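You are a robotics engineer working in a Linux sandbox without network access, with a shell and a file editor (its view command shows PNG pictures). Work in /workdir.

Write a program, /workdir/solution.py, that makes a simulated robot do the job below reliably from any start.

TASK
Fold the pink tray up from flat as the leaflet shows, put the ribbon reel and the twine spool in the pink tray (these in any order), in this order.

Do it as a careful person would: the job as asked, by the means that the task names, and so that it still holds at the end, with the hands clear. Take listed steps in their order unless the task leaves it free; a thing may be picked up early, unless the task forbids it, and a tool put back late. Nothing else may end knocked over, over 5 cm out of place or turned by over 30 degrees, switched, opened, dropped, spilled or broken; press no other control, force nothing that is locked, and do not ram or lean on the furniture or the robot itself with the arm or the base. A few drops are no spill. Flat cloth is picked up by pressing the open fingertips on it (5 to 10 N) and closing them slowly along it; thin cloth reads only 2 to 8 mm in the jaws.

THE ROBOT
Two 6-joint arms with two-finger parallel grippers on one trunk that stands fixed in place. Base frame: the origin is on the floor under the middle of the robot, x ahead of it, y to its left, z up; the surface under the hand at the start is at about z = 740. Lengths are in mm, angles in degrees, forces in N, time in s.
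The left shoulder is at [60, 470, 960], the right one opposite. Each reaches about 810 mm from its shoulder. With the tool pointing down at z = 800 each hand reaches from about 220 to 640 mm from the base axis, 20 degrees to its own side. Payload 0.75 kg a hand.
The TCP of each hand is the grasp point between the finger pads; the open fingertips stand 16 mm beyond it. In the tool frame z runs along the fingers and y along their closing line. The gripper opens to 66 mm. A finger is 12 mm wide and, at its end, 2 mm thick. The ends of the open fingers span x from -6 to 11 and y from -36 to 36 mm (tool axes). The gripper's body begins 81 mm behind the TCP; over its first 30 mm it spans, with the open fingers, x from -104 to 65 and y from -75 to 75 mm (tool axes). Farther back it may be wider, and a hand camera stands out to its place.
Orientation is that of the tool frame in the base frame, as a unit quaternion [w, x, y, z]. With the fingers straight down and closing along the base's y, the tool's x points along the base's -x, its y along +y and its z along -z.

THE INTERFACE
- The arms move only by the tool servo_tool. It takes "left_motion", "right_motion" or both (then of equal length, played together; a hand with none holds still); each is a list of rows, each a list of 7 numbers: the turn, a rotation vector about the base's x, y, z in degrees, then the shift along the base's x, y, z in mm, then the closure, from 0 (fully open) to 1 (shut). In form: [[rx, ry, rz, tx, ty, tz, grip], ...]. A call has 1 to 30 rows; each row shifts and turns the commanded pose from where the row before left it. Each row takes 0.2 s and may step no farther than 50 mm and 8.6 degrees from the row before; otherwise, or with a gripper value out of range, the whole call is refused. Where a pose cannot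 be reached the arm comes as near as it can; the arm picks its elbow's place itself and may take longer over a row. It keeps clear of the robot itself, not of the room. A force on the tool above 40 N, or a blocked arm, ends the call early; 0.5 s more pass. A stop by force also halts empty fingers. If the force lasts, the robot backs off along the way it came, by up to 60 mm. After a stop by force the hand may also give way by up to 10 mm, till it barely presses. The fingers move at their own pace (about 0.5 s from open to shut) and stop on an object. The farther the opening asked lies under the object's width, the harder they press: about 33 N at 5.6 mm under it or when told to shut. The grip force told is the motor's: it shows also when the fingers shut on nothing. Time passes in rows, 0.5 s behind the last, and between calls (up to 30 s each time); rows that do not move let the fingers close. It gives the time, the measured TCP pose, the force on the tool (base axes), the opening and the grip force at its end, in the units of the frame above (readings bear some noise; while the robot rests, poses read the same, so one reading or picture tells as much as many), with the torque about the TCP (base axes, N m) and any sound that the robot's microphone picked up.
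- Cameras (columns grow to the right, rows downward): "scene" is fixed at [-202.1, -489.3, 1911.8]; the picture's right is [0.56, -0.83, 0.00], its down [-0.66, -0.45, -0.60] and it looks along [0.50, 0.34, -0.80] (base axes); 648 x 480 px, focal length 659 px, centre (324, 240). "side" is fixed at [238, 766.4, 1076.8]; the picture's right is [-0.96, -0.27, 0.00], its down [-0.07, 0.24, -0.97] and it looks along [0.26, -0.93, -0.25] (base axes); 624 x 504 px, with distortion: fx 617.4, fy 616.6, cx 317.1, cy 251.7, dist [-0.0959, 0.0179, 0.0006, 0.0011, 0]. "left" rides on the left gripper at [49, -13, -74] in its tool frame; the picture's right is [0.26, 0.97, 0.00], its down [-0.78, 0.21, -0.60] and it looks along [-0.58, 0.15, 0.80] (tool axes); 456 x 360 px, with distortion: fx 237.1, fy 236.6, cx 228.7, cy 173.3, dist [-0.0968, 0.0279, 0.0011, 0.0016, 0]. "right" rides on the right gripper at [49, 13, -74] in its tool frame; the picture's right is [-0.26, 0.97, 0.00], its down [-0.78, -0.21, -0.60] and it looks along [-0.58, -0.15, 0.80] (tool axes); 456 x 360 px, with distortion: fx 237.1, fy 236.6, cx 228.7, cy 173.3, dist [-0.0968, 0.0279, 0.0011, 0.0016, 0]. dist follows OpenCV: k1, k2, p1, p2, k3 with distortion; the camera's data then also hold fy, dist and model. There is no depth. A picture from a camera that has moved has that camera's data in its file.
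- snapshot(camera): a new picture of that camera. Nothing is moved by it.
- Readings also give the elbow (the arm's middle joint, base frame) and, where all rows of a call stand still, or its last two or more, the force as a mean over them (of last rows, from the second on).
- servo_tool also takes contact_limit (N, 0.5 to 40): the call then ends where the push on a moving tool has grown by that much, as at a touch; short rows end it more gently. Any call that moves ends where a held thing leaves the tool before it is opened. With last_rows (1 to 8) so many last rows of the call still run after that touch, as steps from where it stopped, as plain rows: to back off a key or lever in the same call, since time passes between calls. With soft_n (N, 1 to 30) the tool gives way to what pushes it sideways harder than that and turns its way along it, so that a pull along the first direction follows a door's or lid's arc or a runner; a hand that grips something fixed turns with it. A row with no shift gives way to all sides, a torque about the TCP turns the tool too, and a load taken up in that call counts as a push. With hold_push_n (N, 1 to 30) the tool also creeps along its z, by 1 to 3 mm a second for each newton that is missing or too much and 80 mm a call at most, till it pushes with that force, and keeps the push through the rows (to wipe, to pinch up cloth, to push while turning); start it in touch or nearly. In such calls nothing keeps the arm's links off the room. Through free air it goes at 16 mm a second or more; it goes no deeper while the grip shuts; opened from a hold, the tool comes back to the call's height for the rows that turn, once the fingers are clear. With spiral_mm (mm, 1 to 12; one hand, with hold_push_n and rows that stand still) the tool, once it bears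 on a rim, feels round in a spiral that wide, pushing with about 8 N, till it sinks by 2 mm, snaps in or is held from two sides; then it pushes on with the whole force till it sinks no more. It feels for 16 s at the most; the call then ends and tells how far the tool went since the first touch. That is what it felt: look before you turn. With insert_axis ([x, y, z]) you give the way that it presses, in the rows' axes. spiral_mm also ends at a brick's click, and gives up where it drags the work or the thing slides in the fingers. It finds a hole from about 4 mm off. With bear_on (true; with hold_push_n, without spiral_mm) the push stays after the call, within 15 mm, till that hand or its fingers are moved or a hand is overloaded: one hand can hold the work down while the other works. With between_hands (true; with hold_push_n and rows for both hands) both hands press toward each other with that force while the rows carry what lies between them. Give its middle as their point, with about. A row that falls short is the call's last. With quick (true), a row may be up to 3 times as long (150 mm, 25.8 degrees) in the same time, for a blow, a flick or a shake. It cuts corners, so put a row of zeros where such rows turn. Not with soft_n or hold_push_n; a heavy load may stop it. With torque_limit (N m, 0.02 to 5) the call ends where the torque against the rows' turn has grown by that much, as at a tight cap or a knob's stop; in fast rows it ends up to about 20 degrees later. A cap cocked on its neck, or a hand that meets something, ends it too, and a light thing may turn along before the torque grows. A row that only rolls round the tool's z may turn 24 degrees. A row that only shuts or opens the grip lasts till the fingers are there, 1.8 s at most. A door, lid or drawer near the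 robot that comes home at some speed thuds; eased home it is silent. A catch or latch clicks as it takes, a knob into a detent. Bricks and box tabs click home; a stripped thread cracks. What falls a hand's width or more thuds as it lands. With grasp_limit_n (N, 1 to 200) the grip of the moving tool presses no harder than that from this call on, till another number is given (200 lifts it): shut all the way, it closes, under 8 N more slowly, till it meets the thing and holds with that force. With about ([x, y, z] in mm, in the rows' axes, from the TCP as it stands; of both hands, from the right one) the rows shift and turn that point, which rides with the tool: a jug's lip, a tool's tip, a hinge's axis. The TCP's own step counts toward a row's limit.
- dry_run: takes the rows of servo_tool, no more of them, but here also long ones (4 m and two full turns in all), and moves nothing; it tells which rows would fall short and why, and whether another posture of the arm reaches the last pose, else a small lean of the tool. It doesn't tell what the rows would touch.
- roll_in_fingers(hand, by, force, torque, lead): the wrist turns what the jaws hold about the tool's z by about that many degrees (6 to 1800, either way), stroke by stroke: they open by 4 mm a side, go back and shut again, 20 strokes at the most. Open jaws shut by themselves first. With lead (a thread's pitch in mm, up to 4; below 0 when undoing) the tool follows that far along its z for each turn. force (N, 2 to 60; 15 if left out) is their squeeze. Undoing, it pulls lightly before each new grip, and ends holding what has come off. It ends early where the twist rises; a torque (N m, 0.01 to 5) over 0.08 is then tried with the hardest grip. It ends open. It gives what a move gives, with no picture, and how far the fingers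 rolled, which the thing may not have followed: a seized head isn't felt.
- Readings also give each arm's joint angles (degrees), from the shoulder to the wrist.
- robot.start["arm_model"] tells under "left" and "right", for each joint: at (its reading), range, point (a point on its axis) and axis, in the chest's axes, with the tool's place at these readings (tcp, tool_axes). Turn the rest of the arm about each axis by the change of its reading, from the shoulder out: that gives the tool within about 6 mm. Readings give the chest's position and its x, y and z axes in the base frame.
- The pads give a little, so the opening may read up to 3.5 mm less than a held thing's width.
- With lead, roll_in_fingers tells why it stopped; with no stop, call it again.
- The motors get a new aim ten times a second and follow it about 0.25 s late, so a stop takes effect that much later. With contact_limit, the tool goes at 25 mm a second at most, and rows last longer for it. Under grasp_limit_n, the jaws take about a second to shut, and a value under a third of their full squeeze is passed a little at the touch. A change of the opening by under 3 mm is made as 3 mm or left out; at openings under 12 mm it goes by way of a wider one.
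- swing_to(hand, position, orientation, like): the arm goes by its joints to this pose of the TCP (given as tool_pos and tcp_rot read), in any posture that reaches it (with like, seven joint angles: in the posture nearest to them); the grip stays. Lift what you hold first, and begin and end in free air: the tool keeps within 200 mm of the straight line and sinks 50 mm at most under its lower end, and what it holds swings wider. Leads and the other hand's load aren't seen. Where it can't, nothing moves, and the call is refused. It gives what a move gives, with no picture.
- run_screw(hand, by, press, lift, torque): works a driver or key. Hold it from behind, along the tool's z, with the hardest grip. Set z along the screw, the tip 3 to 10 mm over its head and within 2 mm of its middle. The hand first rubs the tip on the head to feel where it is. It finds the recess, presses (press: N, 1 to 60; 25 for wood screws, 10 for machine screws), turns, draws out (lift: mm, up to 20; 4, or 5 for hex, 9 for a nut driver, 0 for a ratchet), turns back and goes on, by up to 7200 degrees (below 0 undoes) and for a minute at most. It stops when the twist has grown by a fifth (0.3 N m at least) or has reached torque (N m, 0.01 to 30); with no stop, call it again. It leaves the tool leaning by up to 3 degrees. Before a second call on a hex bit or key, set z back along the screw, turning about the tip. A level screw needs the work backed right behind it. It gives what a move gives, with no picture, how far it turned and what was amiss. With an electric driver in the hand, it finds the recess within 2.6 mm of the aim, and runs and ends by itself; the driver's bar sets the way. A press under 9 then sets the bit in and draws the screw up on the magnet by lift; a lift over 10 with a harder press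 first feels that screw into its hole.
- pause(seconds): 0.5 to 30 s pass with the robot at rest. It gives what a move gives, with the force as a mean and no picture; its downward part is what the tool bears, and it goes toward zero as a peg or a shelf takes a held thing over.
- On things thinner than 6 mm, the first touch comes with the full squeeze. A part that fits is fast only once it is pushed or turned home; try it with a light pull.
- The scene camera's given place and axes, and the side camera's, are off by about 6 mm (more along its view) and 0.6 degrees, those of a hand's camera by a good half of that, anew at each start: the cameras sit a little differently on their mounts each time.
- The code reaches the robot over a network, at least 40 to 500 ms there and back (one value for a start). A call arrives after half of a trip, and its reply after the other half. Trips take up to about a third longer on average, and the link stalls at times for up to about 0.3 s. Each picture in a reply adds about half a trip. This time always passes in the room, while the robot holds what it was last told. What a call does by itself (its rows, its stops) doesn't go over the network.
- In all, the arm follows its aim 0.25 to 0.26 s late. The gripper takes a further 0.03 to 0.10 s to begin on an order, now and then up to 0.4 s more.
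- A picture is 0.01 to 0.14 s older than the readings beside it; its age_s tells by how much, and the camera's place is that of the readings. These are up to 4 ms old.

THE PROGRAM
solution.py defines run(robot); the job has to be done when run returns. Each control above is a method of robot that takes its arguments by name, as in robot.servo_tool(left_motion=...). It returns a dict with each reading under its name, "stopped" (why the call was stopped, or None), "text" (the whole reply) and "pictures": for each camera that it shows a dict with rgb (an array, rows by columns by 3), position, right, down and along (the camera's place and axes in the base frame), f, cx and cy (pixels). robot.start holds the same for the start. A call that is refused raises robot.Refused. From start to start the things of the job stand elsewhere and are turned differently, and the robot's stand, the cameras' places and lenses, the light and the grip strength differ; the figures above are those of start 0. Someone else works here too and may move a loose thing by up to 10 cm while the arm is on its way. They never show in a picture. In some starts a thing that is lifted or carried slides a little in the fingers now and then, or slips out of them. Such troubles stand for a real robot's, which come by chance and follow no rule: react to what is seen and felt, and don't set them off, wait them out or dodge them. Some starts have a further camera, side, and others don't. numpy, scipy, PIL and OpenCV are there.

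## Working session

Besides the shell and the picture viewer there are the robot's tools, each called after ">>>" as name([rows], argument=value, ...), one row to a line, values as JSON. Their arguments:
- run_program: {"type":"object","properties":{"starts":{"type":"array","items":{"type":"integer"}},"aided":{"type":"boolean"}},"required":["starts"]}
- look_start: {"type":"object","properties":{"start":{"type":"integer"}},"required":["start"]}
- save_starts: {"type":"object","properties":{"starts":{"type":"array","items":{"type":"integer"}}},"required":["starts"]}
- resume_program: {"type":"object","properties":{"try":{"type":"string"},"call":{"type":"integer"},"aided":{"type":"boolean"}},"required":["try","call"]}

Start 0 reads:
clock: 0.0
left_tool_pos: [345.5, 71.9, 1012.2]
left_tcp_rot: [-0.007, 0.002, 1.0, 0.009]
left_contact_force: [0.4, -0.2, 0.1]
left_ft_torque: [-0.02, -0.02, 0.01]
left_finger_gap: 66.0
left_gripper_force: 0.0
left_joint angles: [54.3, 28.3, 0.0, 58.6, 0.0, 94.4, 54.1]
left_elbow: [174.0, 311.9, 1196.0]
right_tool_pos: [439.0, -408.6, 1057.2]
right_tcp_rot: [-0.011, -0.001, 1.0, -0.003]
right_contact_force: [0.0, -1.1, 1.0]
right_ft_torque: [-0.01, -0.04, 0.01]
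right_finger_gap: 66.0
right_gripper_force: 0.1
right_joint angles: [9.3, 5.6, 0.0, 83.6, -0.1, 92.1, 9.1]
right_elbow: [147.0, -455.9, 1253.0]
chest position: [-0.1, 0.1, 959.9]
chest axes: [[1.0, 0.0, 0.0], [0.0, 1.0, 0.0], [0.0, 0.0, 1.0]]
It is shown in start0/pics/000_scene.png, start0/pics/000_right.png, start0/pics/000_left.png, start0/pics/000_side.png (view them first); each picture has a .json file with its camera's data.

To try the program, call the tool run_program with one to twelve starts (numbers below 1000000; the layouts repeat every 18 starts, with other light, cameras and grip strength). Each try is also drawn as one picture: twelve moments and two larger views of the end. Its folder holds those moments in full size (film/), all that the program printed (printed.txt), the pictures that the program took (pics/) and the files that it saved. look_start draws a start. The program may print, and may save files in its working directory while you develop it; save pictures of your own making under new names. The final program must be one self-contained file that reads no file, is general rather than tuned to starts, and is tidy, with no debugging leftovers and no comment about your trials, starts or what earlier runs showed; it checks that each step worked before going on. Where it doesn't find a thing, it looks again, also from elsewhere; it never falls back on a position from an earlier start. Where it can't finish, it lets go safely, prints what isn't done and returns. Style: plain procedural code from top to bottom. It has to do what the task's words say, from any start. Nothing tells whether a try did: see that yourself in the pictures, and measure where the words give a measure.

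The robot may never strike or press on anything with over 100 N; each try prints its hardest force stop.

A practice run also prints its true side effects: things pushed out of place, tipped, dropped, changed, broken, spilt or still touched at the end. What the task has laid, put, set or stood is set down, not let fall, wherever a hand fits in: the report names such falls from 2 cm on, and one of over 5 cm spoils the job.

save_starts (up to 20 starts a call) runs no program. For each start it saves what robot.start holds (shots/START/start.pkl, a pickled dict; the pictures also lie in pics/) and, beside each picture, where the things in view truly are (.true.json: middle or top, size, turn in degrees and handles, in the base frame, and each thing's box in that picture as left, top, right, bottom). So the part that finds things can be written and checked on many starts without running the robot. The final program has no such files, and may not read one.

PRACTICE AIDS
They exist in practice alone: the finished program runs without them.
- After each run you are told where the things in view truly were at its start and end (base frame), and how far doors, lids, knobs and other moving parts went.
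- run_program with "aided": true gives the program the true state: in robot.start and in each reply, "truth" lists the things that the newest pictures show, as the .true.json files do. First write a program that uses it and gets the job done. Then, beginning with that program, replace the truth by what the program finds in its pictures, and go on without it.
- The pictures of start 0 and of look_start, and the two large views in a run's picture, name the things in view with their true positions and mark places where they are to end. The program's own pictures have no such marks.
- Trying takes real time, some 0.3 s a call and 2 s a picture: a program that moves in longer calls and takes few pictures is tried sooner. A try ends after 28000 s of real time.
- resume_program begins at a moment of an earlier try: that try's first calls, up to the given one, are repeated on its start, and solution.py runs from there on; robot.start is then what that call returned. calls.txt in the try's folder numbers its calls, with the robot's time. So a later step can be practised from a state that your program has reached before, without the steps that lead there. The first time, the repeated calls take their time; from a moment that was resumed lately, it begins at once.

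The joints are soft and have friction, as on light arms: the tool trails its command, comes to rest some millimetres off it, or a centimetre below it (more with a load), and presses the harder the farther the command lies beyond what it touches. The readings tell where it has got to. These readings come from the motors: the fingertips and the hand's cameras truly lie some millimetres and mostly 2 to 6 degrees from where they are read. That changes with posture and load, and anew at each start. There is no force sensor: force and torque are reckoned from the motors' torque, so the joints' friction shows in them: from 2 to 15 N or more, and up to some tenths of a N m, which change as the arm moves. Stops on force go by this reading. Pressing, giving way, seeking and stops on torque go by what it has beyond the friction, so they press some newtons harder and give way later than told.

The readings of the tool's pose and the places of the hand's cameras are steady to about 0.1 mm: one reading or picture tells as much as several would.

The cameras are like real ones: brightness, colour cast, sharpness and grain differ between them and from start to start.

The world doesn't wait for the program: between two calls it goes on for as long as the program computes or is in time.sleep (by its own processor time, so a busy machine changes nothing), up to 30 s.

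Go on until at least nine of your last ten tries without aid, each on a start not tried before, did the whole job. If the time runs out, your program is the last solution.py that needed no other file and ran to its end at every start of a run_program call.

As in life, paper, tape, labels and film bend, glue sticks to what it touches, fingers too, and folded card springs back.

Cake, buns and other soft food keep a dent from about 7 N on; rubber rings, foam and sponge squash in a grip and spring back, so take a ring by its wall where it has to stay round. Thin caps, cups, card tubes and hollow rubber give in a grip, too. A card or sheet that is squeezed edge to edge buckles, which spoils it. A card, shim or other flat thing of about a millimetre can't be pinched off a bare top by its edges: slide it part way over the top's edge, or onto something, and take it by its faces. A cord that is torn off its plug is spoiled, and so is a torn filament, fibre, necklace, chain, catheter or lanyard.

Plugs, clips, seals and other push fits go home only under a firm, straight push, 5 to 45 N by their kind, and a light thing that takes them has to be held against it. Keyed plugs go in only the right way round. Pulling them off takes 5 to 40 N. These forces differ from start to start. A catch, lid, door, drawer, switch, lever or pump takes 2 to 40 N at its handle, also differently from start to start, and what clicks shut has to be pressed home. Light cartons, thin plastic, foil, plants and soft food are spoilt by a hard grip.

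```bash
cd /workdir; ls -laR . | head -60; cat start0/pics/*.json; nproc; free -g; python3 -c "import cv2, numpy, scipy; print(cv2.__version__, numpy.__version__, scipy.__version__)"
```

```text
.:
total 16
drwxr-xr-x  4 agent agent 4096 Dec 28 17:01 .
drwxr-xr-x 22 root  root  4096 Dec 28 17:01 ..
drwxr-xr-x  2 agent agent 4096 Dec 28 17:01 pics
drwxr-xr-x  3 agent agent 4096 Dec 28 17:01 start0

./pics:
total 8
drwxr-xr-x 2 agent agent 4096 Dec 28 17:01 .
drwxr-xr-x 4 agent agent 4096 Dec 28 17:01 ..

./start0:
total 12
drwxr-xr-x 3 agent agent 4096 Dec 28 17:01 .
drwxr-xr-x 4 agent agent 4096 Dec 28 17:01 ..
drwxr-xr-x 2 agent agent 4096 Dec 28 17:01 pics

./start0/pics:
total 1480
drwxr-xr-x 2 agent agent   4096 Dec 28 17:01 .
drwxr-xr-x 3 agent agent   4096 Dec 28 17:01 ..
-rw-r--r-- 1 agent agent    271 Jan  1  1970 000_left.json
-rw-r--r-- 1 agent agent 254116 Jan  1  1970 000_left.png
-rw-r--r-- 1 agent agent    274 Jan  1  1970 000_right.json
-rw-r--r-- 1 agent agent 214741 Jan  1  1970 000_right.png
-rw-r--r-- 1 agent agent    195 Jan  1  1970 000_scene.json
-rw-r--r-- 1 agent agent 490373 Jan  1  1970 000_scene.png
-rw-r--r-- 1 agent agent    272 Jan  1  1970 000_side.json
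-rw-r--r-- 1 agent agent 521101 Jan  1  1970 000_side.png
{"position": [298.3, 57.7, 1085.9], "right": [-0.2543, 0.967, 0.0201], "down": [0.7836, 0.1938, 0.5903], "along": [0.5668, 0.1658, -0.807], "f": 237.1, "cx": 228.7, "cy": 173.3, "fy": 236.6, "dist": [-0.0968, 0.0279, 0.0011, 0.0016, 0], "model": "radial", "age_s": 0.022}{"position": [392.6, -395.2, 1132.4], "right": [0.2535, 0.9673, -0.0111], "down": [0.7884, -0.2, 0.5816], "along": [0.5604, -0.1562, -0.8134], "f": 237.1, "cx": 228.7, "cy": 173.3, "fy": 236.6, "dist": [-0.0968, 0.0279, 0.0011, 0.0016, 0], "model": "radial", "age_s": 0.049}{"position": [-202.1, -489.3, 1911.8], "right": [0.5614, -0.8276, 0.0], "down": [-0.6621, -0.4491, -0.5999], "along": [0.4965, 0.3368, -0.8], "f": 659.4, "cx": 324.0, "cy": 240.0, "age_s": 0.034}{"position": [238.0, 766.4, 1076.8], "right": [-0.9623, -0.2719, 0.0], "down": [-0.0692, 0.245, -0.967], "along": [0.263, -0.9306, -0.2546], "f": 617.4, "cx": 317.1, "cy": 251.7, "fy": 616.6, "dist": [-0.0959, 0.0179, 0.0006, 0.0011, 0], "model": "radial", "age_s": 0.054}2
               total        used        free      shared  buff/cache   available
Mem:               3           0           3           0           0           3
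Swap:              0           0           0
4.12.0 2.3.5 1.16.1
```

View /workdir/start0/pics/000_scene.png

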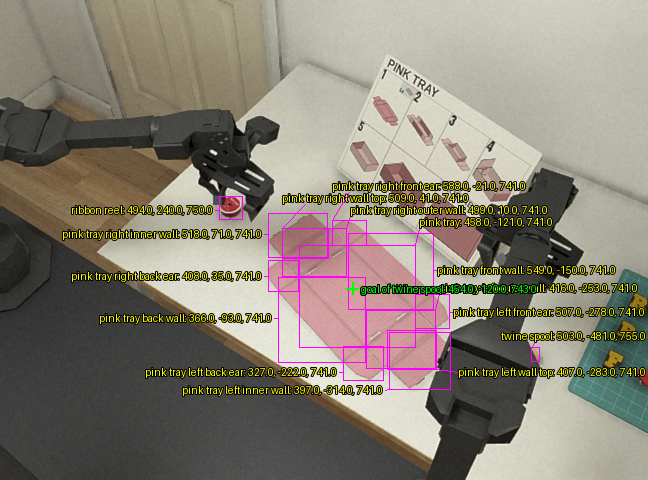

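View /workdir/start0/pics/000_right.png

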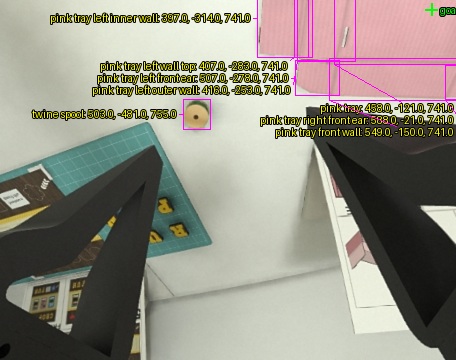

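View /workdir/start0/pics/000_left.png

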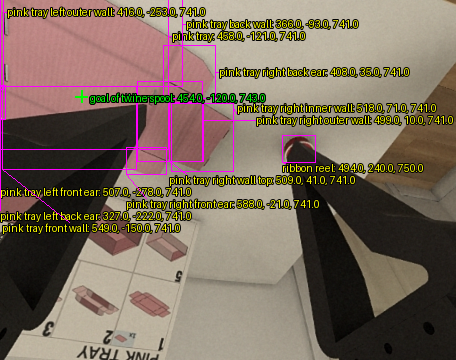

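View /workdir/start0/pics/000_side.png

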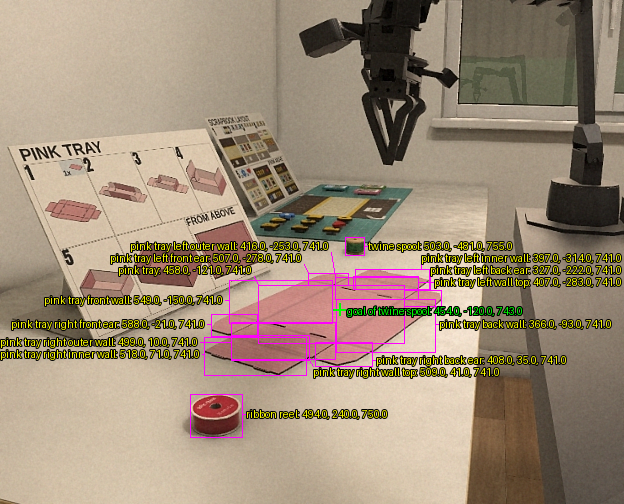

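>>> save_starts(starts=[0,1,2,3,4,5,6,7,8,9,10,11,12,13,14,15,16,17])

```text
shots/0: start.pkl, pics/000_scene.true.json, pics/000_right.true.json, pics/000_left.true.json, pics/000_side.true.json
shots/1: start.pkl, pics/000_scene.true.json, pics/000_right.true.json, pics/000_left.true.json, pics/000_side.true.json
shots/2: start.pkl, pics/000_scene.true.json, pics/000_right.true.json, pics/000_left.true.json, pics/000_side.true.json
shots/3: start.pkl, pics/000_scene.true.json, pics/000_right.true.json, pics/000_left.true.json, pics/000_side.true.json
shots/4: start.pkl, pics/000_scene.true.json, pics/000_right.true.json, pics/000_left.true.json, pics/000_side.true.json
shots/5: start.pkl, pics/000_scene.true.json, pics/000_right.true.json, pics/000_left.true.json, pics/000_side.true.json
shots/6: start.pkl, pics/000_scene.true.json, pics/000_right.true.json, pics/000_left.true.json, pics/000_side.true.json
shots/7: start.pkl, pics/000_scene.true.json, pics/000_right.true.json, pics/000_left.true.json, pics/000_side.true.json
shots/8: start.pkl, pics/000_scene.true.json, pics/000_right.true.json, pics/000_left.true.json, pics/000_side.true.json
shots/9: start.pkl, pics/000_scene.true.json, pics/000_right.true.json, pics/000_left.true.json, pics/000_side.true.json
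shots/10: start.pkl, pics/000_scene.true.json, pics/000_right.true.json, pics/000_left.true.json, pics/000_side.true.json
shots/11: start.pkl, pics/000_scene.true.json, pics/000_right.true.json, pics/000_left.true.json, pics/000_side.true.json
shots/12: start.pkl, pics/000_scene.true.json, pics/000_right.true.json, pics/000_left.true.json, pics/000_side.true.json
shots/13: start.pkl, pics/000_scene.true.json, pics/000_right.true.json, pics/000_left.true.json, pics/000_side.true.json
shots/14: start.pkl, pics/000_scene.true.json, pics/000_right.true.json, pics/000_left.true.json, pics/000_side.true.json
shots/15: start.pkl, pics/000_scene.true.json, pics/000_right.true.json, pics/000_left.true.json, pics/000_side.true.json
shots/16: start.pkl, pics/000_scene.true.json, pics/000_right.true.json, pics/000_left.true.json, pics/000_side.true.json
shots/17: start.pkl, pics/000_scene.true.json, pics/000_right.true.json, pics/000_left.true.json, pics/000_side.true.json
```

```bash
cd /workdir; ls shots/0 shots/0/pics; cat shots/0/pics/000_scene.true.json; python3 -c "
import pickle,pprint
s=pickle.load(open('shots/0/start.pkl','rb'))
for k,v in s.items():
    if k=='pictures':
        for c,p in v.items(): print(c,{a:(b if a!='rgb' else b.shape) for a,b in p.items()})
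    else: print(k,':',v)
"
```

```text
shots/0:
pics
start.pkl

shots/0/pics:
000_left.json
000_left.png
000_left.true.json
000_right.json
000_right.png
000_right.true.json
000_scene.json
000_scene.png
000_scene.true.json
000_side.json
000_side.png
000_side.true.json
{"time_s": 0.0, "things": [{"name": "pink tray", "centre": [458.0, -121.0, 741.0], "size": [216.0, 133.0, 3.0], "yaw": 73.0, "tilt": 0, "foot_top_z": [740.0, 743.0], "box": [299, 245, 415, 347]}, {"name": "ribbon reel", "centre": [494.0, 240.0, 750.0], "size": [52.0, 52.0, 20.0], "yaw": -106.0, "tilt": 0, "foot_top_z": [740.0, 760.0], "box": [219, 196, 242, 219]}, {"name": "pink tray inside", "top": [454.0, -120.0, 743.0], "size": [172.0, 106.0], "yaw": 73.0}, {"name": "twine spool", "centre": [503.0, -481.0, 755.0], "size": [40.0, 40.0, 30.0], "yaw": 95.0, "tilt": 0, "foot_top_z": [740.0, 770.0], "box": [531, 347, 539, 361]}, {"name": "pink tray right back ear", "centre": [408.0, 35.0, 741.0], "handles": [[419.0, 58.0, 741.0]], "moves": "turns", "axis": [0.95, -0.3, 0.0], "pivot": [397.0, 8.0, 741.0], "now": 0.0, "shut_open": [90.0, 0.0], "box": [268, 260, 298, 291]}, {"name": "pink tray back wall", "centre": [366.0, -93.0, 741.0], "moves": "turns", "axis": [0.3, 0.95, 0.0], "pivot": [394.0, -101.0, 741.0], "now": 0.0, "shut_open": [90.0, 0.0], "box": [278, 277, 365, 362]}, {"name": "pink tray right outer wall", "centre": [499.0, 10.0, 741.0], "moves": "turns", "axis": [0.95, -0.3, 0.0], "pivot": [490.0, -18.0, 741.0], "now": 0.0, "shut_open": [90.0, 0.0], "box": [282, 228, 346, 276]}, {"name": "pink tray right wall top", "centre": [509.0, 41.0, 741.0], "moves": "turns", "axis": [0.95, -0.3, 0.0], "pivot": [507.0, 37.0, 741.0], "now": 0.0, "shut_open": [90.0, 0.0], "box": [282, 228, 328, 258]}, {"name": "pink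 tray right inner wall", "centre": [518.0, 71.0, 741.0], "handles": [[524.0, 91.0, 741.0]], "moves": "turns", "axis": [0.95, -0.3, 0.0], "pivot": [509.0, 44.0, 741.0], "now": 0.0, "shut_open": [90.0, 0.0], "box": [268, 213, 327, 257]}, {"name": "pink tray left inner wall", "centre": [397.0, -314.0, 741.0], "handles": [[391.0, -334.0, 741.0]], "moves": "turns", "axis": [-0.95, 0.3, 0.0], "pivot": [406.0, -287.0, 741.0], "now": 0.0, "shut_open": [90.0, 0.0], "box": [389, 332, 450, 389]}, {"name": "pink tray left wall top", "centre": [407.0, -283.0, 741.0], "moves": "turns", "axis": [-0.95, 0.3, 0.0], "pivot": [408.0, -280.0, 741.0], "now": 0.0, "shut_open": [90.0, 0.0], "box": [387, 330, 436, 369]}, {"name": "pink tray left front ear", "centre": [507.0, -278.0, 741.0], "handles": [[496.0, -301.0, 741.0]], "moves": "turns", "axis": [-0.95, 0.3, 0.0], "pivot": [518.0, -250.0, 741.0], "now": 0.0, "shut_open": [90.0, 0.0], "box": [415, 294, 449, 328]}, {"name": "pink tray left outer wall", "centre": [416.0, -253.0, 741.0], "moves": "turns", "axis": [-0.95, 0.3, 0.0], "pivot": [425.0, -225.0, 741.0], "now": 0.0, "shut_open": [90.0, 0.0], "box": [366, 310, 435, 368]}, {"name": "pink tray right front ear", "centre": [588.0, -21.0, 741.0], "handles": [[591.0, 4.0, 741.0]], "moves": "turns", "axis": [0.95, -0.3, 0.0], "pivot": [581.0, -50.0, 741.0], "now": 0.0, "shut_open": [90.0, 0.0], "box": [332, 220, 366, 245]}, {"name": "pink tray left back ear", "centre": [327.0, -222.0, 741.0], "handles": [[324.0, -246.0, 741.0]], "moves": "turns", "axis": [-0.95, 0.3, 0.0], "pivot": [334.0, -193.0, 741.0], "now": 0.0, "shut_open": [90.0, 0.0], "box": [343, 346, 383, 380]}, {"name": "pink tray front wall", "centre": [549.0, -150.0, 741.0], "moves": "turns", "axis": [-0.3, -0.95, 0.0], "pivot":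 [521.0, -141.0, 741.0], "now": 0.0, "shut_open": [90.0, 0.0], "box": [348, 233, 433, 309]}]}stopped : None
text : clock: 0.0
left_tool_pos: [345.5, 71.9, 1012.2]
left_tcp_rot: [-0.007, 0.002, 1.0, 0.009]
left_contact_force: [0.4, -0.2, 0.1]
left_ft_torque: [-0.02, -0.02, 0.01]
left_finger_gap: 66.0
left_gripper_force: 0.0
left_joint angles: [54.3, 28.3, 0.0, 58.6, 0.0, 94.4, 54.1]
left_elbow: [174.0, 311.9, 1196.0]
right_tool_pos: [439.0, -408.6, 1057.2]
right_tcp_rot: [-0.011, -0.001, 1.0, -0.003]
right_contact_force: [0.0, -1.1, 1.0]
right_ft_torque: [-0.01, -0.04, 0.01]
right_finger_gap: 66.0
right_gripper_force: 0.1
right_joint angles: [9.3, 5.6, 0.0, 83.6, -0.1, 92.1, 9.1]
right_elbow: [147.0, -455.9, 1253.0]
chest position: [-0.1, 0.1, 959.9]
chest axes: [[1.0, 0.0, 0.0], [0.0, 1.0, 0.0], [0.0, 0.0, 1.0]]
clock : 0.0
left_tool_pos : [345.5, 71.9, 1012.2]
left_tcp_rot : [-0.007, 0.002, 1.0, 0.009]
left_contact_force : [0.4, -0.2, 0.1]
left_ft_torque : [-0.02, -0.02, 0.01]
left_finger_gap : 66.0
left_gripper_force : 0.0
left_joint angles : [54.3, 28.3, 0.0, 58.6, 0.0, 94.4, 54.1]
left_elbow : [174.0, 311.9, 1196.0]
right_tool_pos : [439.0, -408.6, 1057.2]
right_tcp_rot : [-0.011, -0.001, 1.0, -0.003]
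right_contact_force : [0.0, -1.1, 1.0]
right_ft_torque : [-0.01, -0.04, 0.01]
right_finger_gap : 66.0
right_gripper_force : 0.1
right_joint angles : [9.3, 5.6, 0.0, 83.6, -0.1, 92.1, 9.1]
right_elbow : [147.0, -455.9, 1253.0]
chest position : [-0.1, 0.1, 959.9]
chest axes : [[1.0, 0.0, 0.0], [0.0, 1.0, 0.0], [0.0, 0.0, 1.0]]
scene {'position': array([-202.1, -489.3, 1911.8]), 'right': array([ 0.5614, -0.8276,  0.    ]), 'down': array([-0.6621, -0.4491, -0.5999]), 'along': array([ 0.4965,  0.3368, -0.8   ]), 'f': 659.4, 'cx': 324.0, 'cy': 240.0, 'age_s': 0.034, 'rgb': (480, 648, 3)}
right {'position': array([ 392.6, -395.2, 1132.4]), 'right': array([ 0.2535,  0.9673, -0.0111]), 'down': array([ 0.7884, -0.2   ,  0.5816]), 'along': array([ 0.5604, -0.1562, -0.8134]), 'f': 237.1, 'cx': 228.7, 'cy': 173.3, 'fy': 236.6, 'dist': array([-0.0968,  0.0279,  0.0011,  0.0016,  0.    ]), 'model': 'radial', 'age_s': 0.049, 'rgb': (360, 456, 3)}
left {'position': array([ 298.3,   57.7, 1085.9]), 'right': array([-0.2543,  0.967 ,  0.0201]), 'down': array([0.7836, 0.1938, 0.5903]), 'along': array([ 0.5668,  0.1658, -0.807 ]), 'f': 237.1, 'cx': 228.7, 'cy': 173.3, 'fy': 236.6, 'dist': array([-0.0968,  0.0279,  0.0011,  0.0016,  0.    ]), 'model': 'radial', 'age_s': 0.022, 'rgb': (360, 456, 3)}
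side {'position': array([ 238. ,  766.4, 1076.8]), 'right': array([-0.9623, -0.2719,  0.    ]), 'down': array([-0.0692,  0.245 , -0.967 ]), 'along': array([ 0.263 , -0.9306, -0.2546]), 'f': 617.4, 'cx': 317.1, 'cy': 251.7, 'fy': 616.6, 'dist': array([-0.0959,  0.0179,  0.0006,  0.0011,  0.    ]), 'model': 'radial', 'age_s': 0.054, 'rgb': (504, 624, 3)}
arm_model : {'left': {'at': [54.34, 28.32, 0.0, 58.62, 0.04, 94.38, 54.13], 'range': [[-175.0, 175.0], [-104.0, 70.0], [0.0, 0.0], [2.0, 178.0], [-175.0, 175.0], [-105.0, 126.0], [-175.0, 175.0]], 'point': [[60.0, 470.0, -48.1], [60.0, 470.0, 0.0], [60.0, 470.0, 0.0], [173.5, 311.8, 235.8], [290.0, 149.5, 246.5], [348.2, 68.4, 251.9], [346.7, 70.3, 147.2]], 'axis': [[0.0, 0.0, -1.0], [0.8125, 0.583, 0.0], [0.0, 0.0, 0.0], [0.8125, 0.583, 0.0], [-0.5821, 0.8113, -0.0535], [0.8125, 0.5829, -0.0007], [0.0139, -0.0183, 0.9997]], 'slides': [False, False, False, False, False, False, False], 'tcp': [345.5, 72.0, 52.2], 'tool_axes': [[-0.9999, 0.0029, 0.0132], [0.0031, 0.9998, 0.0182], [-0.0131, 0.0183, -0.9997]]}, 'right': {'at': [9.25, 5.61, 0.0, 83.6, -0.1, 92.09, 9.13], 'range': [[-175.0, 175.0], [-104.0, 70.0], [0.0, 0.0], [2.0, 178.0], [-175.0, 175.0], [-105.0, 126.0], [-175.0, 175.0]], 'point': [[60.0, -470.0, -48.0], [60.0, -470.0, 0.0], [60.0, -470.0, 0.0], [147.4, -455.8, 292.7], [344.8, -423.6, 295.5], [443.5, -407.5, 296.9], [441.2, -408.1, 192.2]], 'axis': [[0.0, 0.0, 1.0], [-0.1608, 0.987, 0.0], [0.0, 0.0, 0.0], [-0.1608, 0.987, 0.0], [0.9869, 0.1608, 0.0139], [-0.1608, 0.987, -0.0017], [-0.0221, -0.0053, -0.9997]], 'slides': [False, False, False, False, False, False, False], 'tcp': [439.1, -408.6, 97.2], 'tool_axes': [[-0.9998, -0.0013, 0.0213], [-0.0014, 1.0, -0.0053], [-0.0213, -0.0053, -0.9998]]}}
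```

```bash
cd /workdir; mkdir -p tmp; python3 -c "
import cv2,numpy as np
ims=[cv2.imread(f'shots/{i}/pics/000_scene.png') for i in range(18)]
print([i.shape for i in ims])
for k in range(3):
    r=[]
    for j in range(6):
        im=cv2.resize(ims[k*6+j],(648,480)); cv2.putText(im,str(k*6+j),(10,30),0,1,(0,255,255),2); r.append(im)
    cv2.imwrite(f'tmp/sc{k}.png',np.vstack([np.hstack(r[:3]),np.hstack(r[3:])]))
"
```

```text
[(480, 648, 3), (480, 648, 3), (480, 648, 3), (480, 648, 3), (480, 648, 3), (480, 648, 3), (480, 648, 3), (480, 648, 3), (480, 648, 3), (480, 648, 3), (480, 648, 3), (480, 648, 3), (480, 648, 3), (480, 648, 3), (480, 648, 3), (480, 648, 3), (480, 648, 3), (480, 648, 3)]
```

View /workdir/tmp/sc0.png

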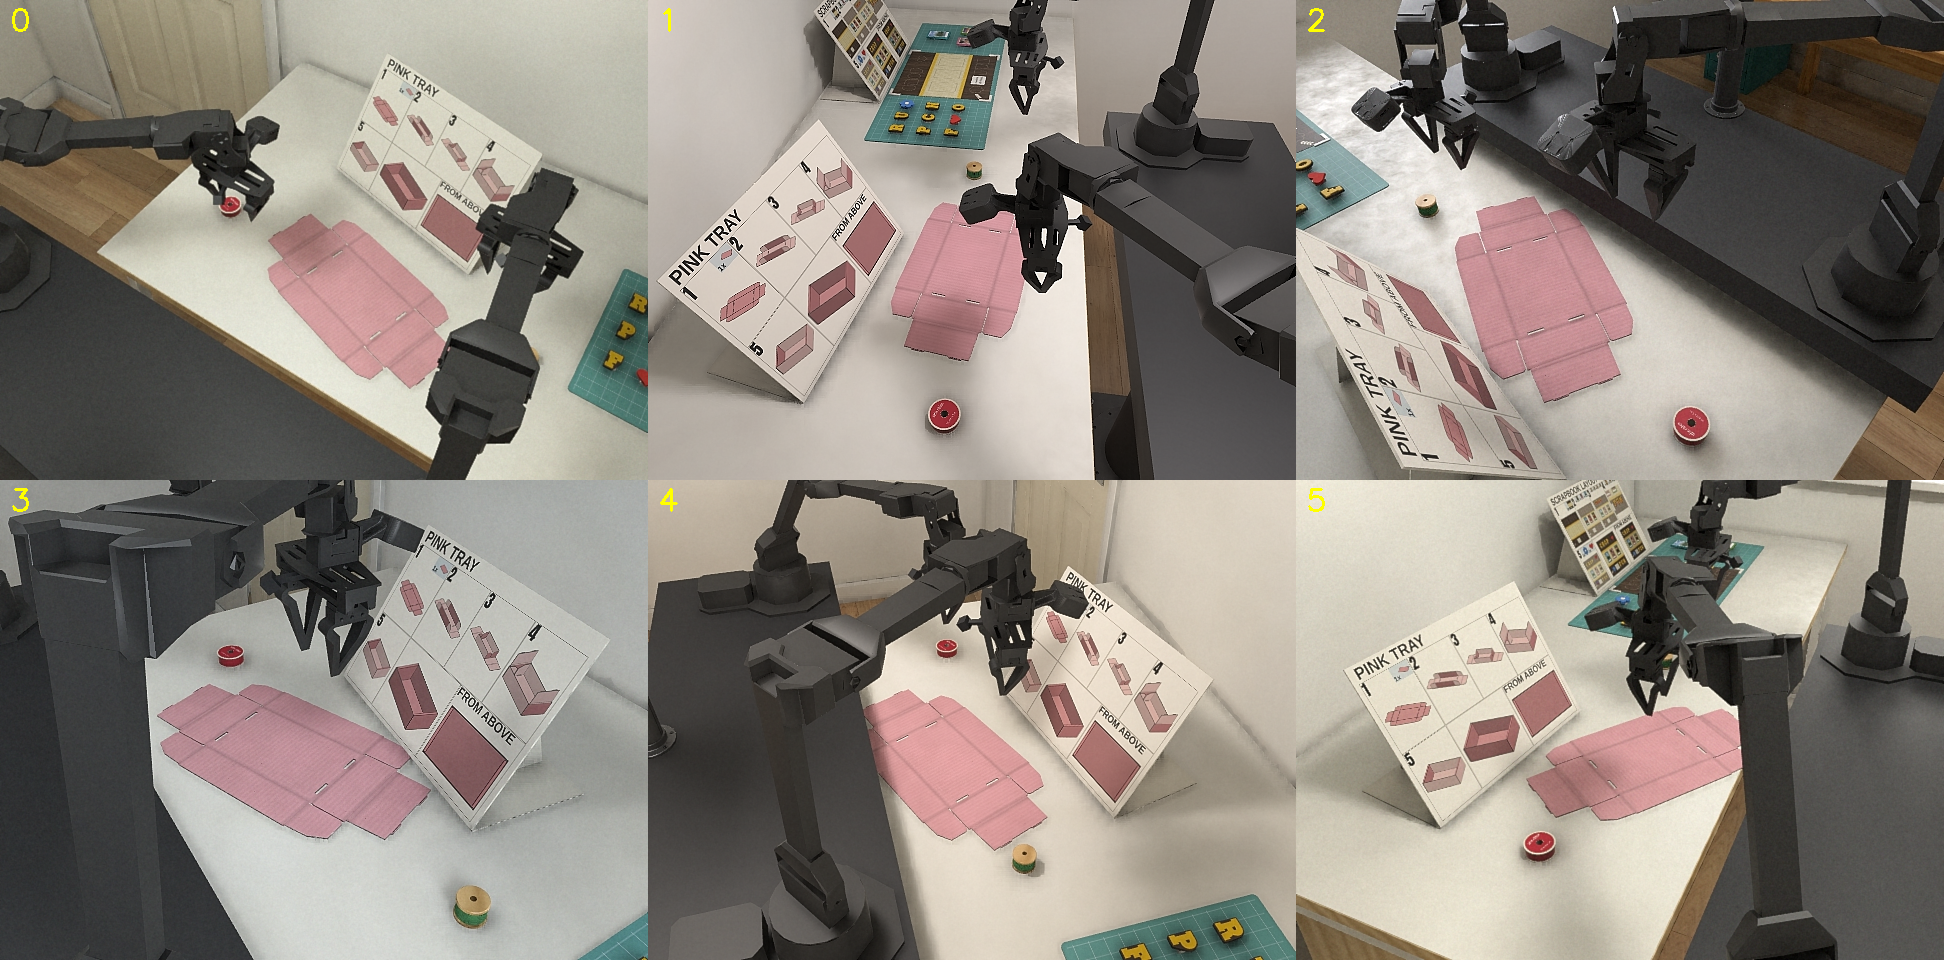

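View /workdir/tmp/sc1.png

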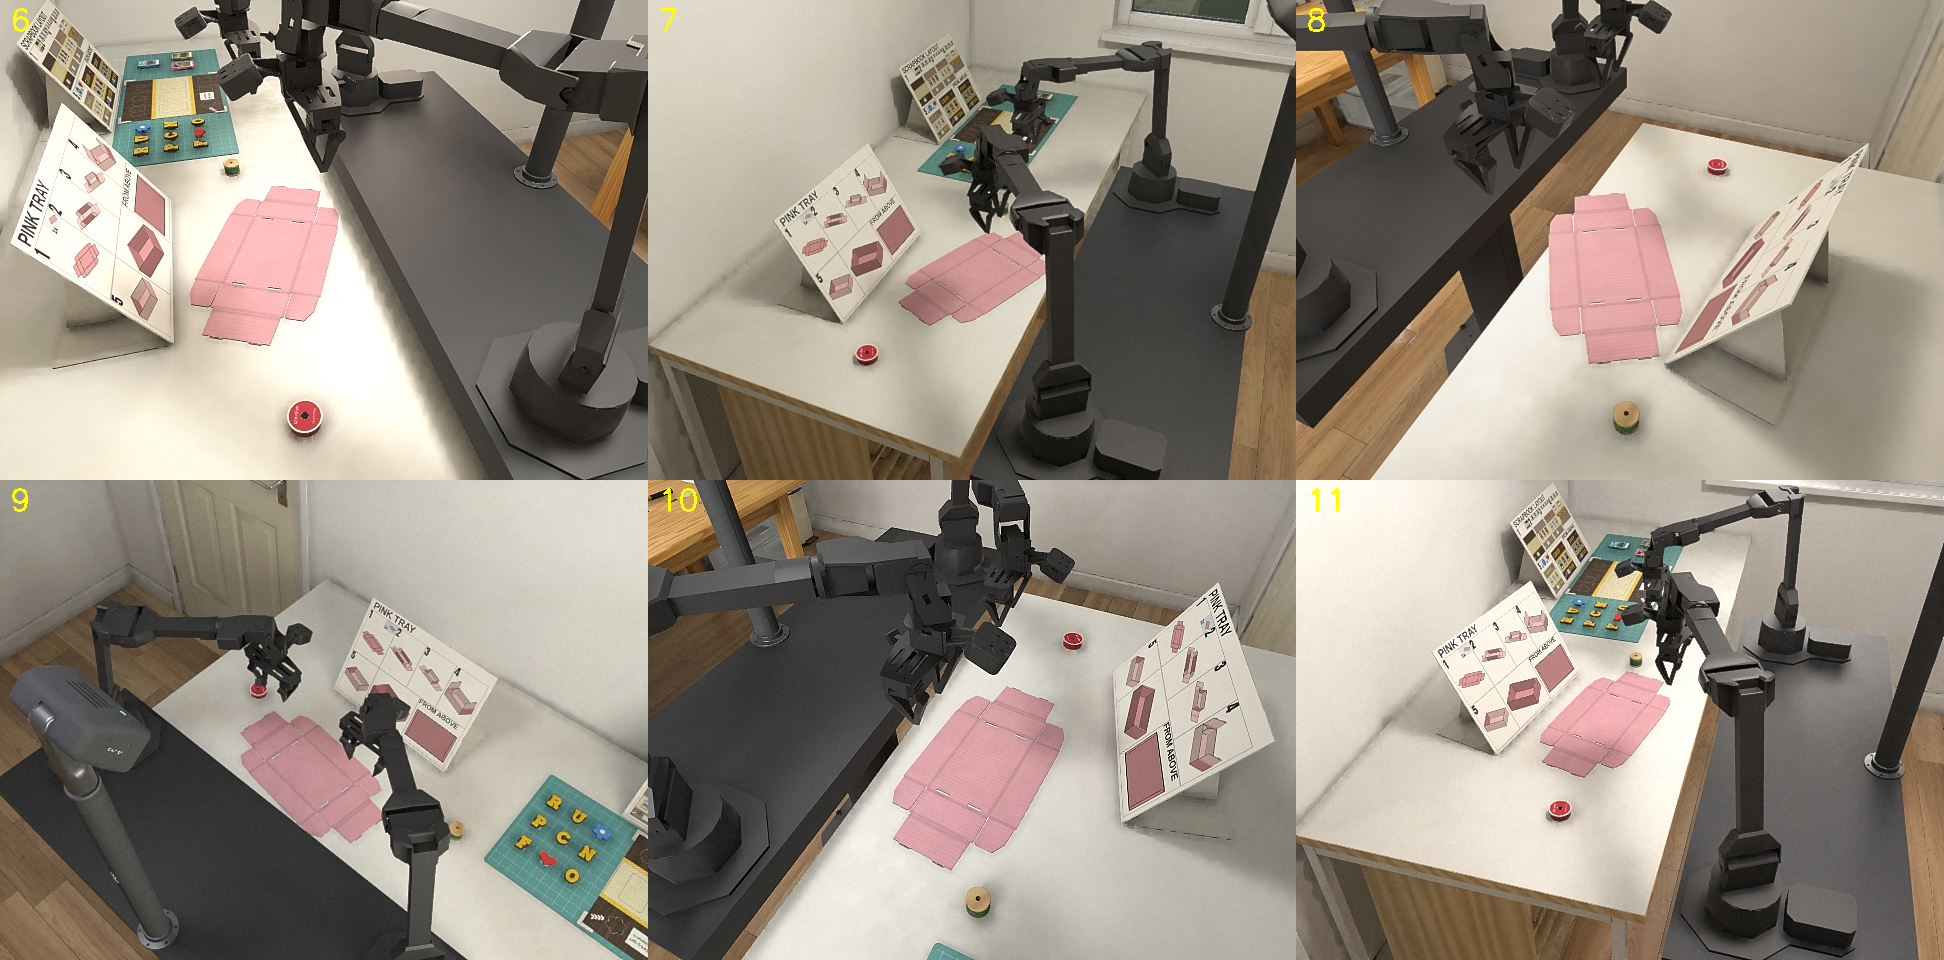

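View /workdir/tmp/sc2.png

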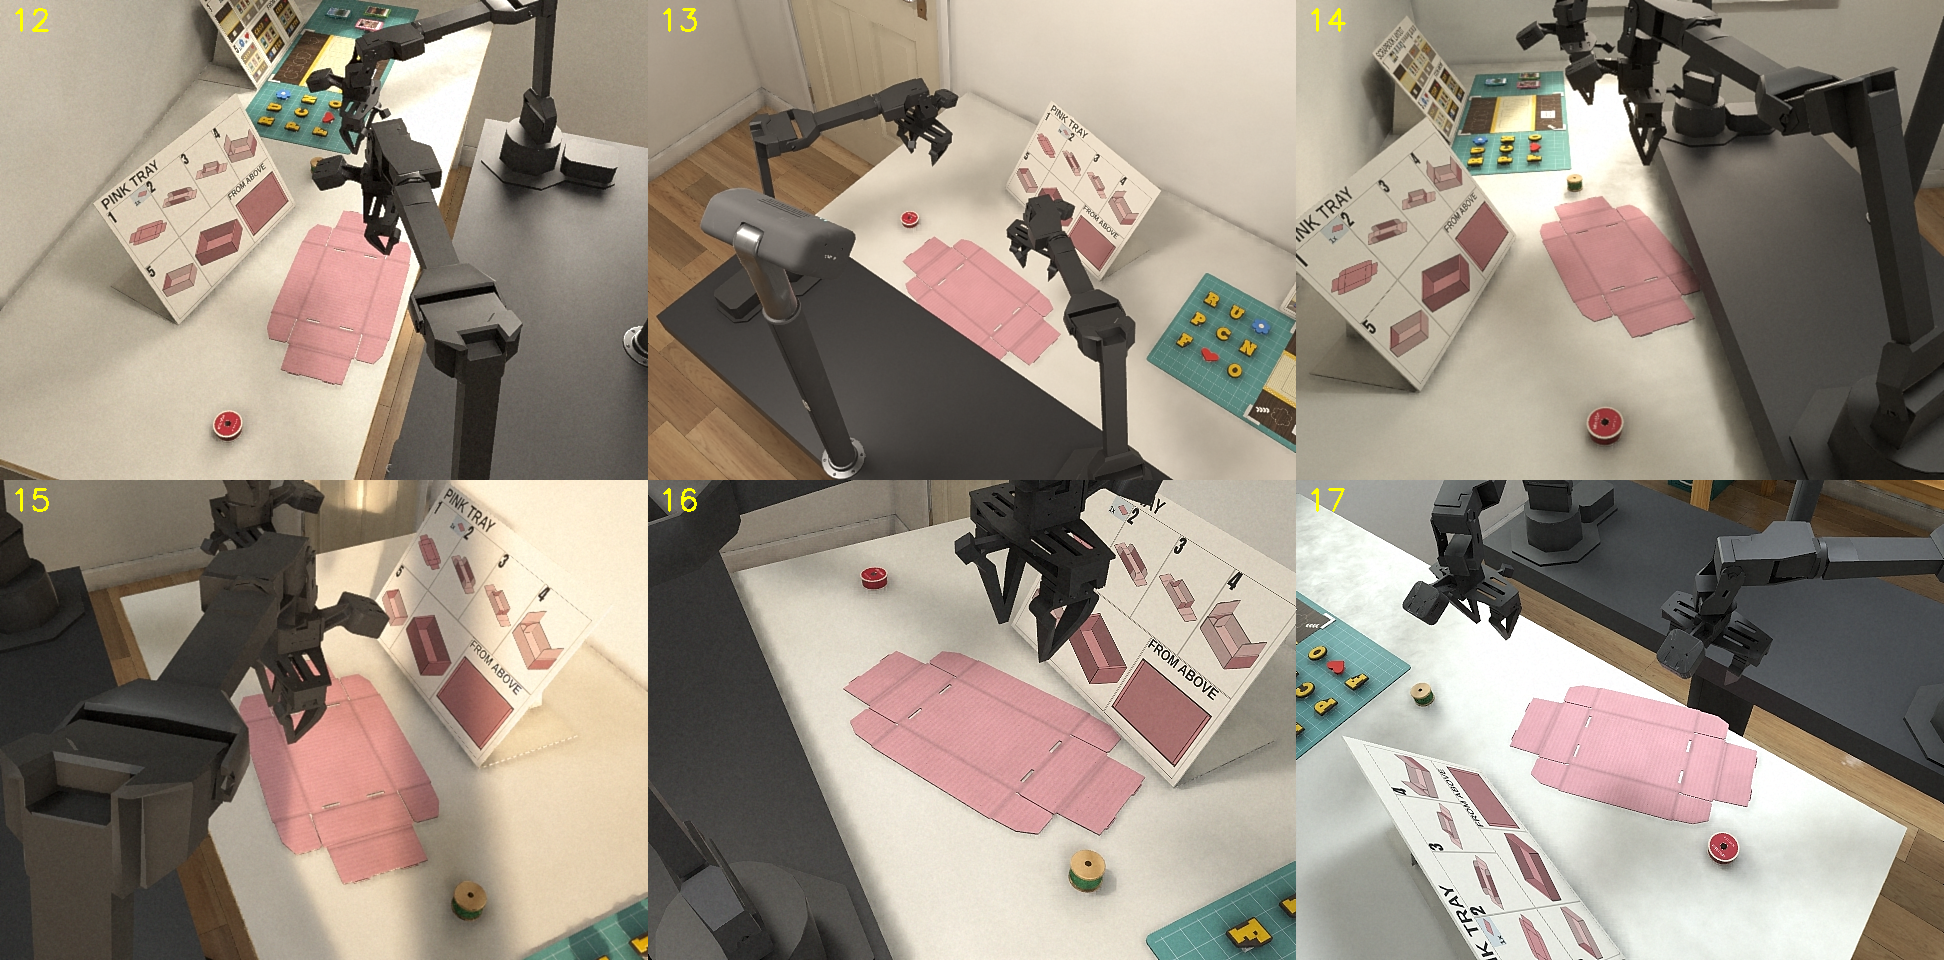

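```bash
cd /workdir; python3 -c "
import json,glob,pickle
for i in range(18):
    T={}
    for f in glob.glob(f'shots/{i}/pics/*.true.json'):
        for t in json.load(open(f))['things']: T[t['name']]=t
    s=pickle.load(open(f'shots/{i}/start.pkl','rb'))
    print(i,T['pink tray']['centre'],T['pink tray']['size'],T['pink tray']['yaw'],'reel',T['ribbon reel']['centre'],T['ribbon reel']['size'],'spool',T.get('twine spool',{}).get('centre'),T.get('twine spool',{}).get('size'),list(s['pictures']), [k for k in T if 'pink' not in k and 'reel' not in k and 'spool' not in k])
    print('    ',s['left_tool_pos'],s['right_tool_pos'],s['chest position'],s['arm_model']['left']['point'][1], s['pictures']['left']['f'],s['pictures']['left']['rgb'].shape)
"
python3 -c "
import cv2
a=cv2.imread('/workdir/shots/3/pics/000_scene.png')[30:370,320:630]
b=cv2.imread('/workdir/shots/16/pics/000_scene.png')[0:340,338:648]
import numpy as np
cv2.imwrite('/workdir/tmp/leaf.png',cv2.resize(np.hstack([a,b]),None,fx=3,fy=3,interpolation=cv2.INTER_CUBIC))
a=cv2.imread('/workdir/shots/16/pics/000_scene.png')[150:380,170:520]
cv2.imwrite('/workdir/tmp/blank.png',cv2.resize(a,None,fx=4,fy=4,interpolation=cv2.INTER_CUBIC))
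"
```

```text
0 [458.0, -121.0, 741.0] [216.0, 133.0, 3.0] 73.0 reel [494.0, 240.0, 750.0] [52.0, 52.0, 20.0] spool [503.0, -481.0, 755.0] [40.0, 40.0, 30.0] ['scene', 'right', 'left', 'side'] []
     [345.5, 71.9, 1012.2] [439.0, -408.6, 1057.2] [-0.1, 0.1, 959.9] [60.0, 470.0, 0.0] 237.1 (360, 456, 3)
1 [480.0, -112.0, 741.0] [216.0, 133.0, 3.0] -97.0 reel [473.0, 233.0, 750.0] [52.0, 52.0, 20.0] spool [505.0, -408.0, 755.0] [40.0, 40.0, 30.0] ['scene', 'right', 'left', 'side'] []
     [343.4, 80.2, 964.3] [391.0, -292.5, 1029.7] [0.0, 0.1, 960.1] [60.0, 470.0, 0.0] 237.1 (360, 456, 3)
2 [357.0, 17.0, 741.0] [216.0, 133.0, 3.0] 66.0 reel [393.0, 383.0, 750.0] [52.0, 52.0, 20.0] spool [383.0, -289.0, 755.0] [40.0, 40.0, 30.0] ['scene', 'right', 'left', 'side'] []
     [349.9, 229.9, 1052.9] [394.1, -133.2, 967.3] [-0.0, -0.0, 960.0] [60.0, 470.0, 0.0] 237.1 (360, 456, 3)
3 [402.0, -27.0, 742.0] [216.0, 133.0, 3.0] -69.0 reel [446.0, 265.0, 750.0] [52.0, 52.0, 20.0] spool [444.0, -412.0, 755.0] [40.0, 40.0, 30.0] ['scene', 'right', 'left', 'side'] []
     [337.8, 104.4, 992.9] [365.4, -201.7, 1022.4] [-0.1, -0.1, 959.8] [60.0, 470.0, 0.0] 237.1 (360, 456, 3)
4 [318.0, -91.0, 741.0] [216.0, 133.0, 3.0] -68.0 reel [405.0, 260.0, 750.0] [52.0, 52.0, 20.0] spool [386.0, -366.0, 755.0] [40.0, 40.0, 30.0] ['scene', 'right', 'left', 'side'] []
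     [350.6, 41.0, 1005.1] [374.0, -258.8, 1066.0] [0.0, -0.1, 960.1] [60.0, 470.0, 0.0] 237.1 (360, 456, 3)
5 [410.0, -66.0, 741.0] [216.0, 133.0, 3.0] -125.0 reel [476.0, 237.0, 750.0] [52.0, 52.0, 20.0] spool [511.0, -417.0, 755.0] [40.0, 40.0, 30.0] ['scene', 'right', 'left', 'side'] []
     [345.7, 71.4, 975.4] [359.8, -211.5, 1022.7] [0.2, 0.2, 960.0] [60.0, 470.0, 0.0] 237.1 (360, 456, 3)
6 [375.0, -11.0, 741.0] [216.0, 133.0, 3.0] -115.0 reel [388.0, 372.0, 750.0] [52.0, 52.0, 20.0] spool [420.0, -331.0, 755.0] [40.0, 40.0, 30.0] ['scene', 'right', 'left', 'side'] []
     [318.7, 155.6, 1065.8] [367.9, -197.3, 1032.8] [0.2, -0.1, 960.0] [60.0, 470.0, 0.0] 237.1 (360, 456, 3)
7 [421.0, -36.0, 741.0] [216.0, 133.0, 3.0] -113.0 reel [538.0, 351.0, 750.0] [52.0, 52.0, 20.0] spool [472.0, -345.0, 755.0] [40.0, 40.0, 30.0] ['scene', 'right', 'left', 'side'] []
     [327.1, 135.6, 1045.2] [357.6, -216.5, 1053.3] [-0.0, -0.0, 960.0] [60.0, 470.0, 0.0] 237.1 (360, 456, 3)
8 [429.0, -105.0, 741.0] [216.0, 133.0, 3.0] -60.0 reel [548.0, 305.0, 750.0] [52.0, 52.0, 20.0] spool [587.0, -405.0, 755.0] [40.0, 40.0, 30.0] ['scene', 'right', 'left', 'side'] []
     [338.0, 104.4, 1046.0] [347.4, -275.7, 1051.6] [0.0, 0.1, 960.0] [60.0, 470.0, 0.0] 237.1 (360, 456, 3)
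9 [352.0, 71.0, 741.0] [216.0, 133.0, 3.0] -97.0 reel [463.0, 372.0, 750.0] [52.0, 52.0, 20.0] spool [458.0, -329.0, 755.0] [40.0, 40.0, 30.0] ['scene', 'right', 'left', 'side'] []
     [320.5, 149.8, 1057.3] [333.0, -118.5, 993.4] [-0.0, -0.0, 960.0] [60.0, 470.0, 0.0] 237.1 (360, 456, 3)
10 [371.0, -73.0, 741.0] [216.0, 133.0, 3.0] -95.0 reel [426.0, 382.0, 750.0] [52.0, 52.0, 20.0] spool [479.0, -343.0, 755.0] [40.0, 40.0, 30.0] ['scene', 'right', 'left', 'side'] []
     [333.3, 117.9, 981.0] [350.6, -227.5, 1050.9] [0.0, 0.0, 959.9] [60.0, 470.0, 0.0] 237.1 (360, 456, 3)
11 [477.0, -116.0, 741.0] [216.0, 133.0, 3.0] -103.0 reel [484.0, 250.0, 750.0] [52.0, 52.0, 20.0] spool [469.0, -401.0, 755.0] [40.0, 40.0, 30.0] ['scene', 'right', 'left', 'side'] ['foam sticker f']
     [278.1, 80.6, 1056.7] [397.4, -334.7, 967.8] [-0.1, 0.0, 959.9] [60.0, 470.0, 0.0] 237.1 (360, 456, 3)
12 [377.0, -37.0, 741.0] [216.0, 133.0, 3.0] -88.0 reel [474.0, 338.0, 750.0] [52.0, 52.0, 20.0] spool [550.0, -386.0, 755.0] [40.0, 40.0, 30.0] ['scene', 'right', 'left', 'side'] ['card tray leaflet']
     [275.0, 92.2, 1062.9] [410.1, -240.2, 985.9] [-0.0, 0.1, 960.1] [60.0, 470.0, 0.0] 237.1 (360, 456, 3)
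13 [335.0, 66.0, 741.0] [216.0, 133.0, 3.0] -96.0 reel [416.0, 378.0, 750.0] [52.0, 52.0, 20.0] spool [423.0, -276.0, 755.0] [40.0, 40.0, 30.0] ['scene', 'right', 'left', 'side'] []
     [408.0, 298.2, 1063.2] [341.6, -85.0, 987.7] [0.1, 0.0, 960.1] [60.0, 470.0, 0.0] 237.1 (360, 456, 3)
14 [319.0, -85.0, 741.0] [216.0, 133.0, 3.0] -74.0 reel [376.0, 326.0, 750.0] [52.0, 52.0, 20.0] spool [388.0, -372.0, 755.0] [40.0, 40.0, 30.0] ['scene', 'right', 'left', 'side'] []
     [285.9, 39.9, 1039.3] [355.4, -220.5, 1035.6] [-0.0, -0.1, 959.9] [60.0, 470.0, 0.0] 237.1 (360, 456, 3)
15 [458.0, 30.0, 741.0] [216.0, 133.0, 3.0] 84.0 reel [488.0, 401.0, 750.0] [52.0, 52.0, 20.0] spool [502.0, -284.0, 755.0] [40.0, 40.0, 30.0] ['scene', 'right', 'left', 'side'] []
     [381.4, 169.2, 985.2] [342.8, -78.2, 964.6] [0.1, 0.2, 960.1] [60.0, 470.0, 0.0] 237.1 (360, 456, 3)
16 [433.0, -200.0, 741.0] [216.0, 133.0, 3.0] -64.0 reel [430.0, 251.0, 750.0] [52.0, 52.0, 20.0] spool [428.0, -477.0, 755.0] [40.0, 40.0, 30.0] ['scene', 'right', 'left', 'side'] ['foam sticker f']
     [287.3, 35.9, 1069.0] [372.8, -400.0, 1072.9] [0.1, 0.1, 959.9] [60.0, 470.0, 0.0] 237.1 (360, 456, 3)
17 [384.0, -17.0, 741.0] [216.0, 133.0, 3.0] -71.0 reel [462.0, 222.0, 750.0] [52.0, 52.0, 20.0] spool [535.0, -433.0, 755.0] [40.0, 40.0, 30.0] ['scene', 'right', 'left', 'side'] []
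     [343.0, 82.3, 1001.2] [450.2, -263.3, 979.7] [-0.1, -0.1, 960.1] [60.0, 470.0, 0.0] 237.1 (360, 456, 3)
```

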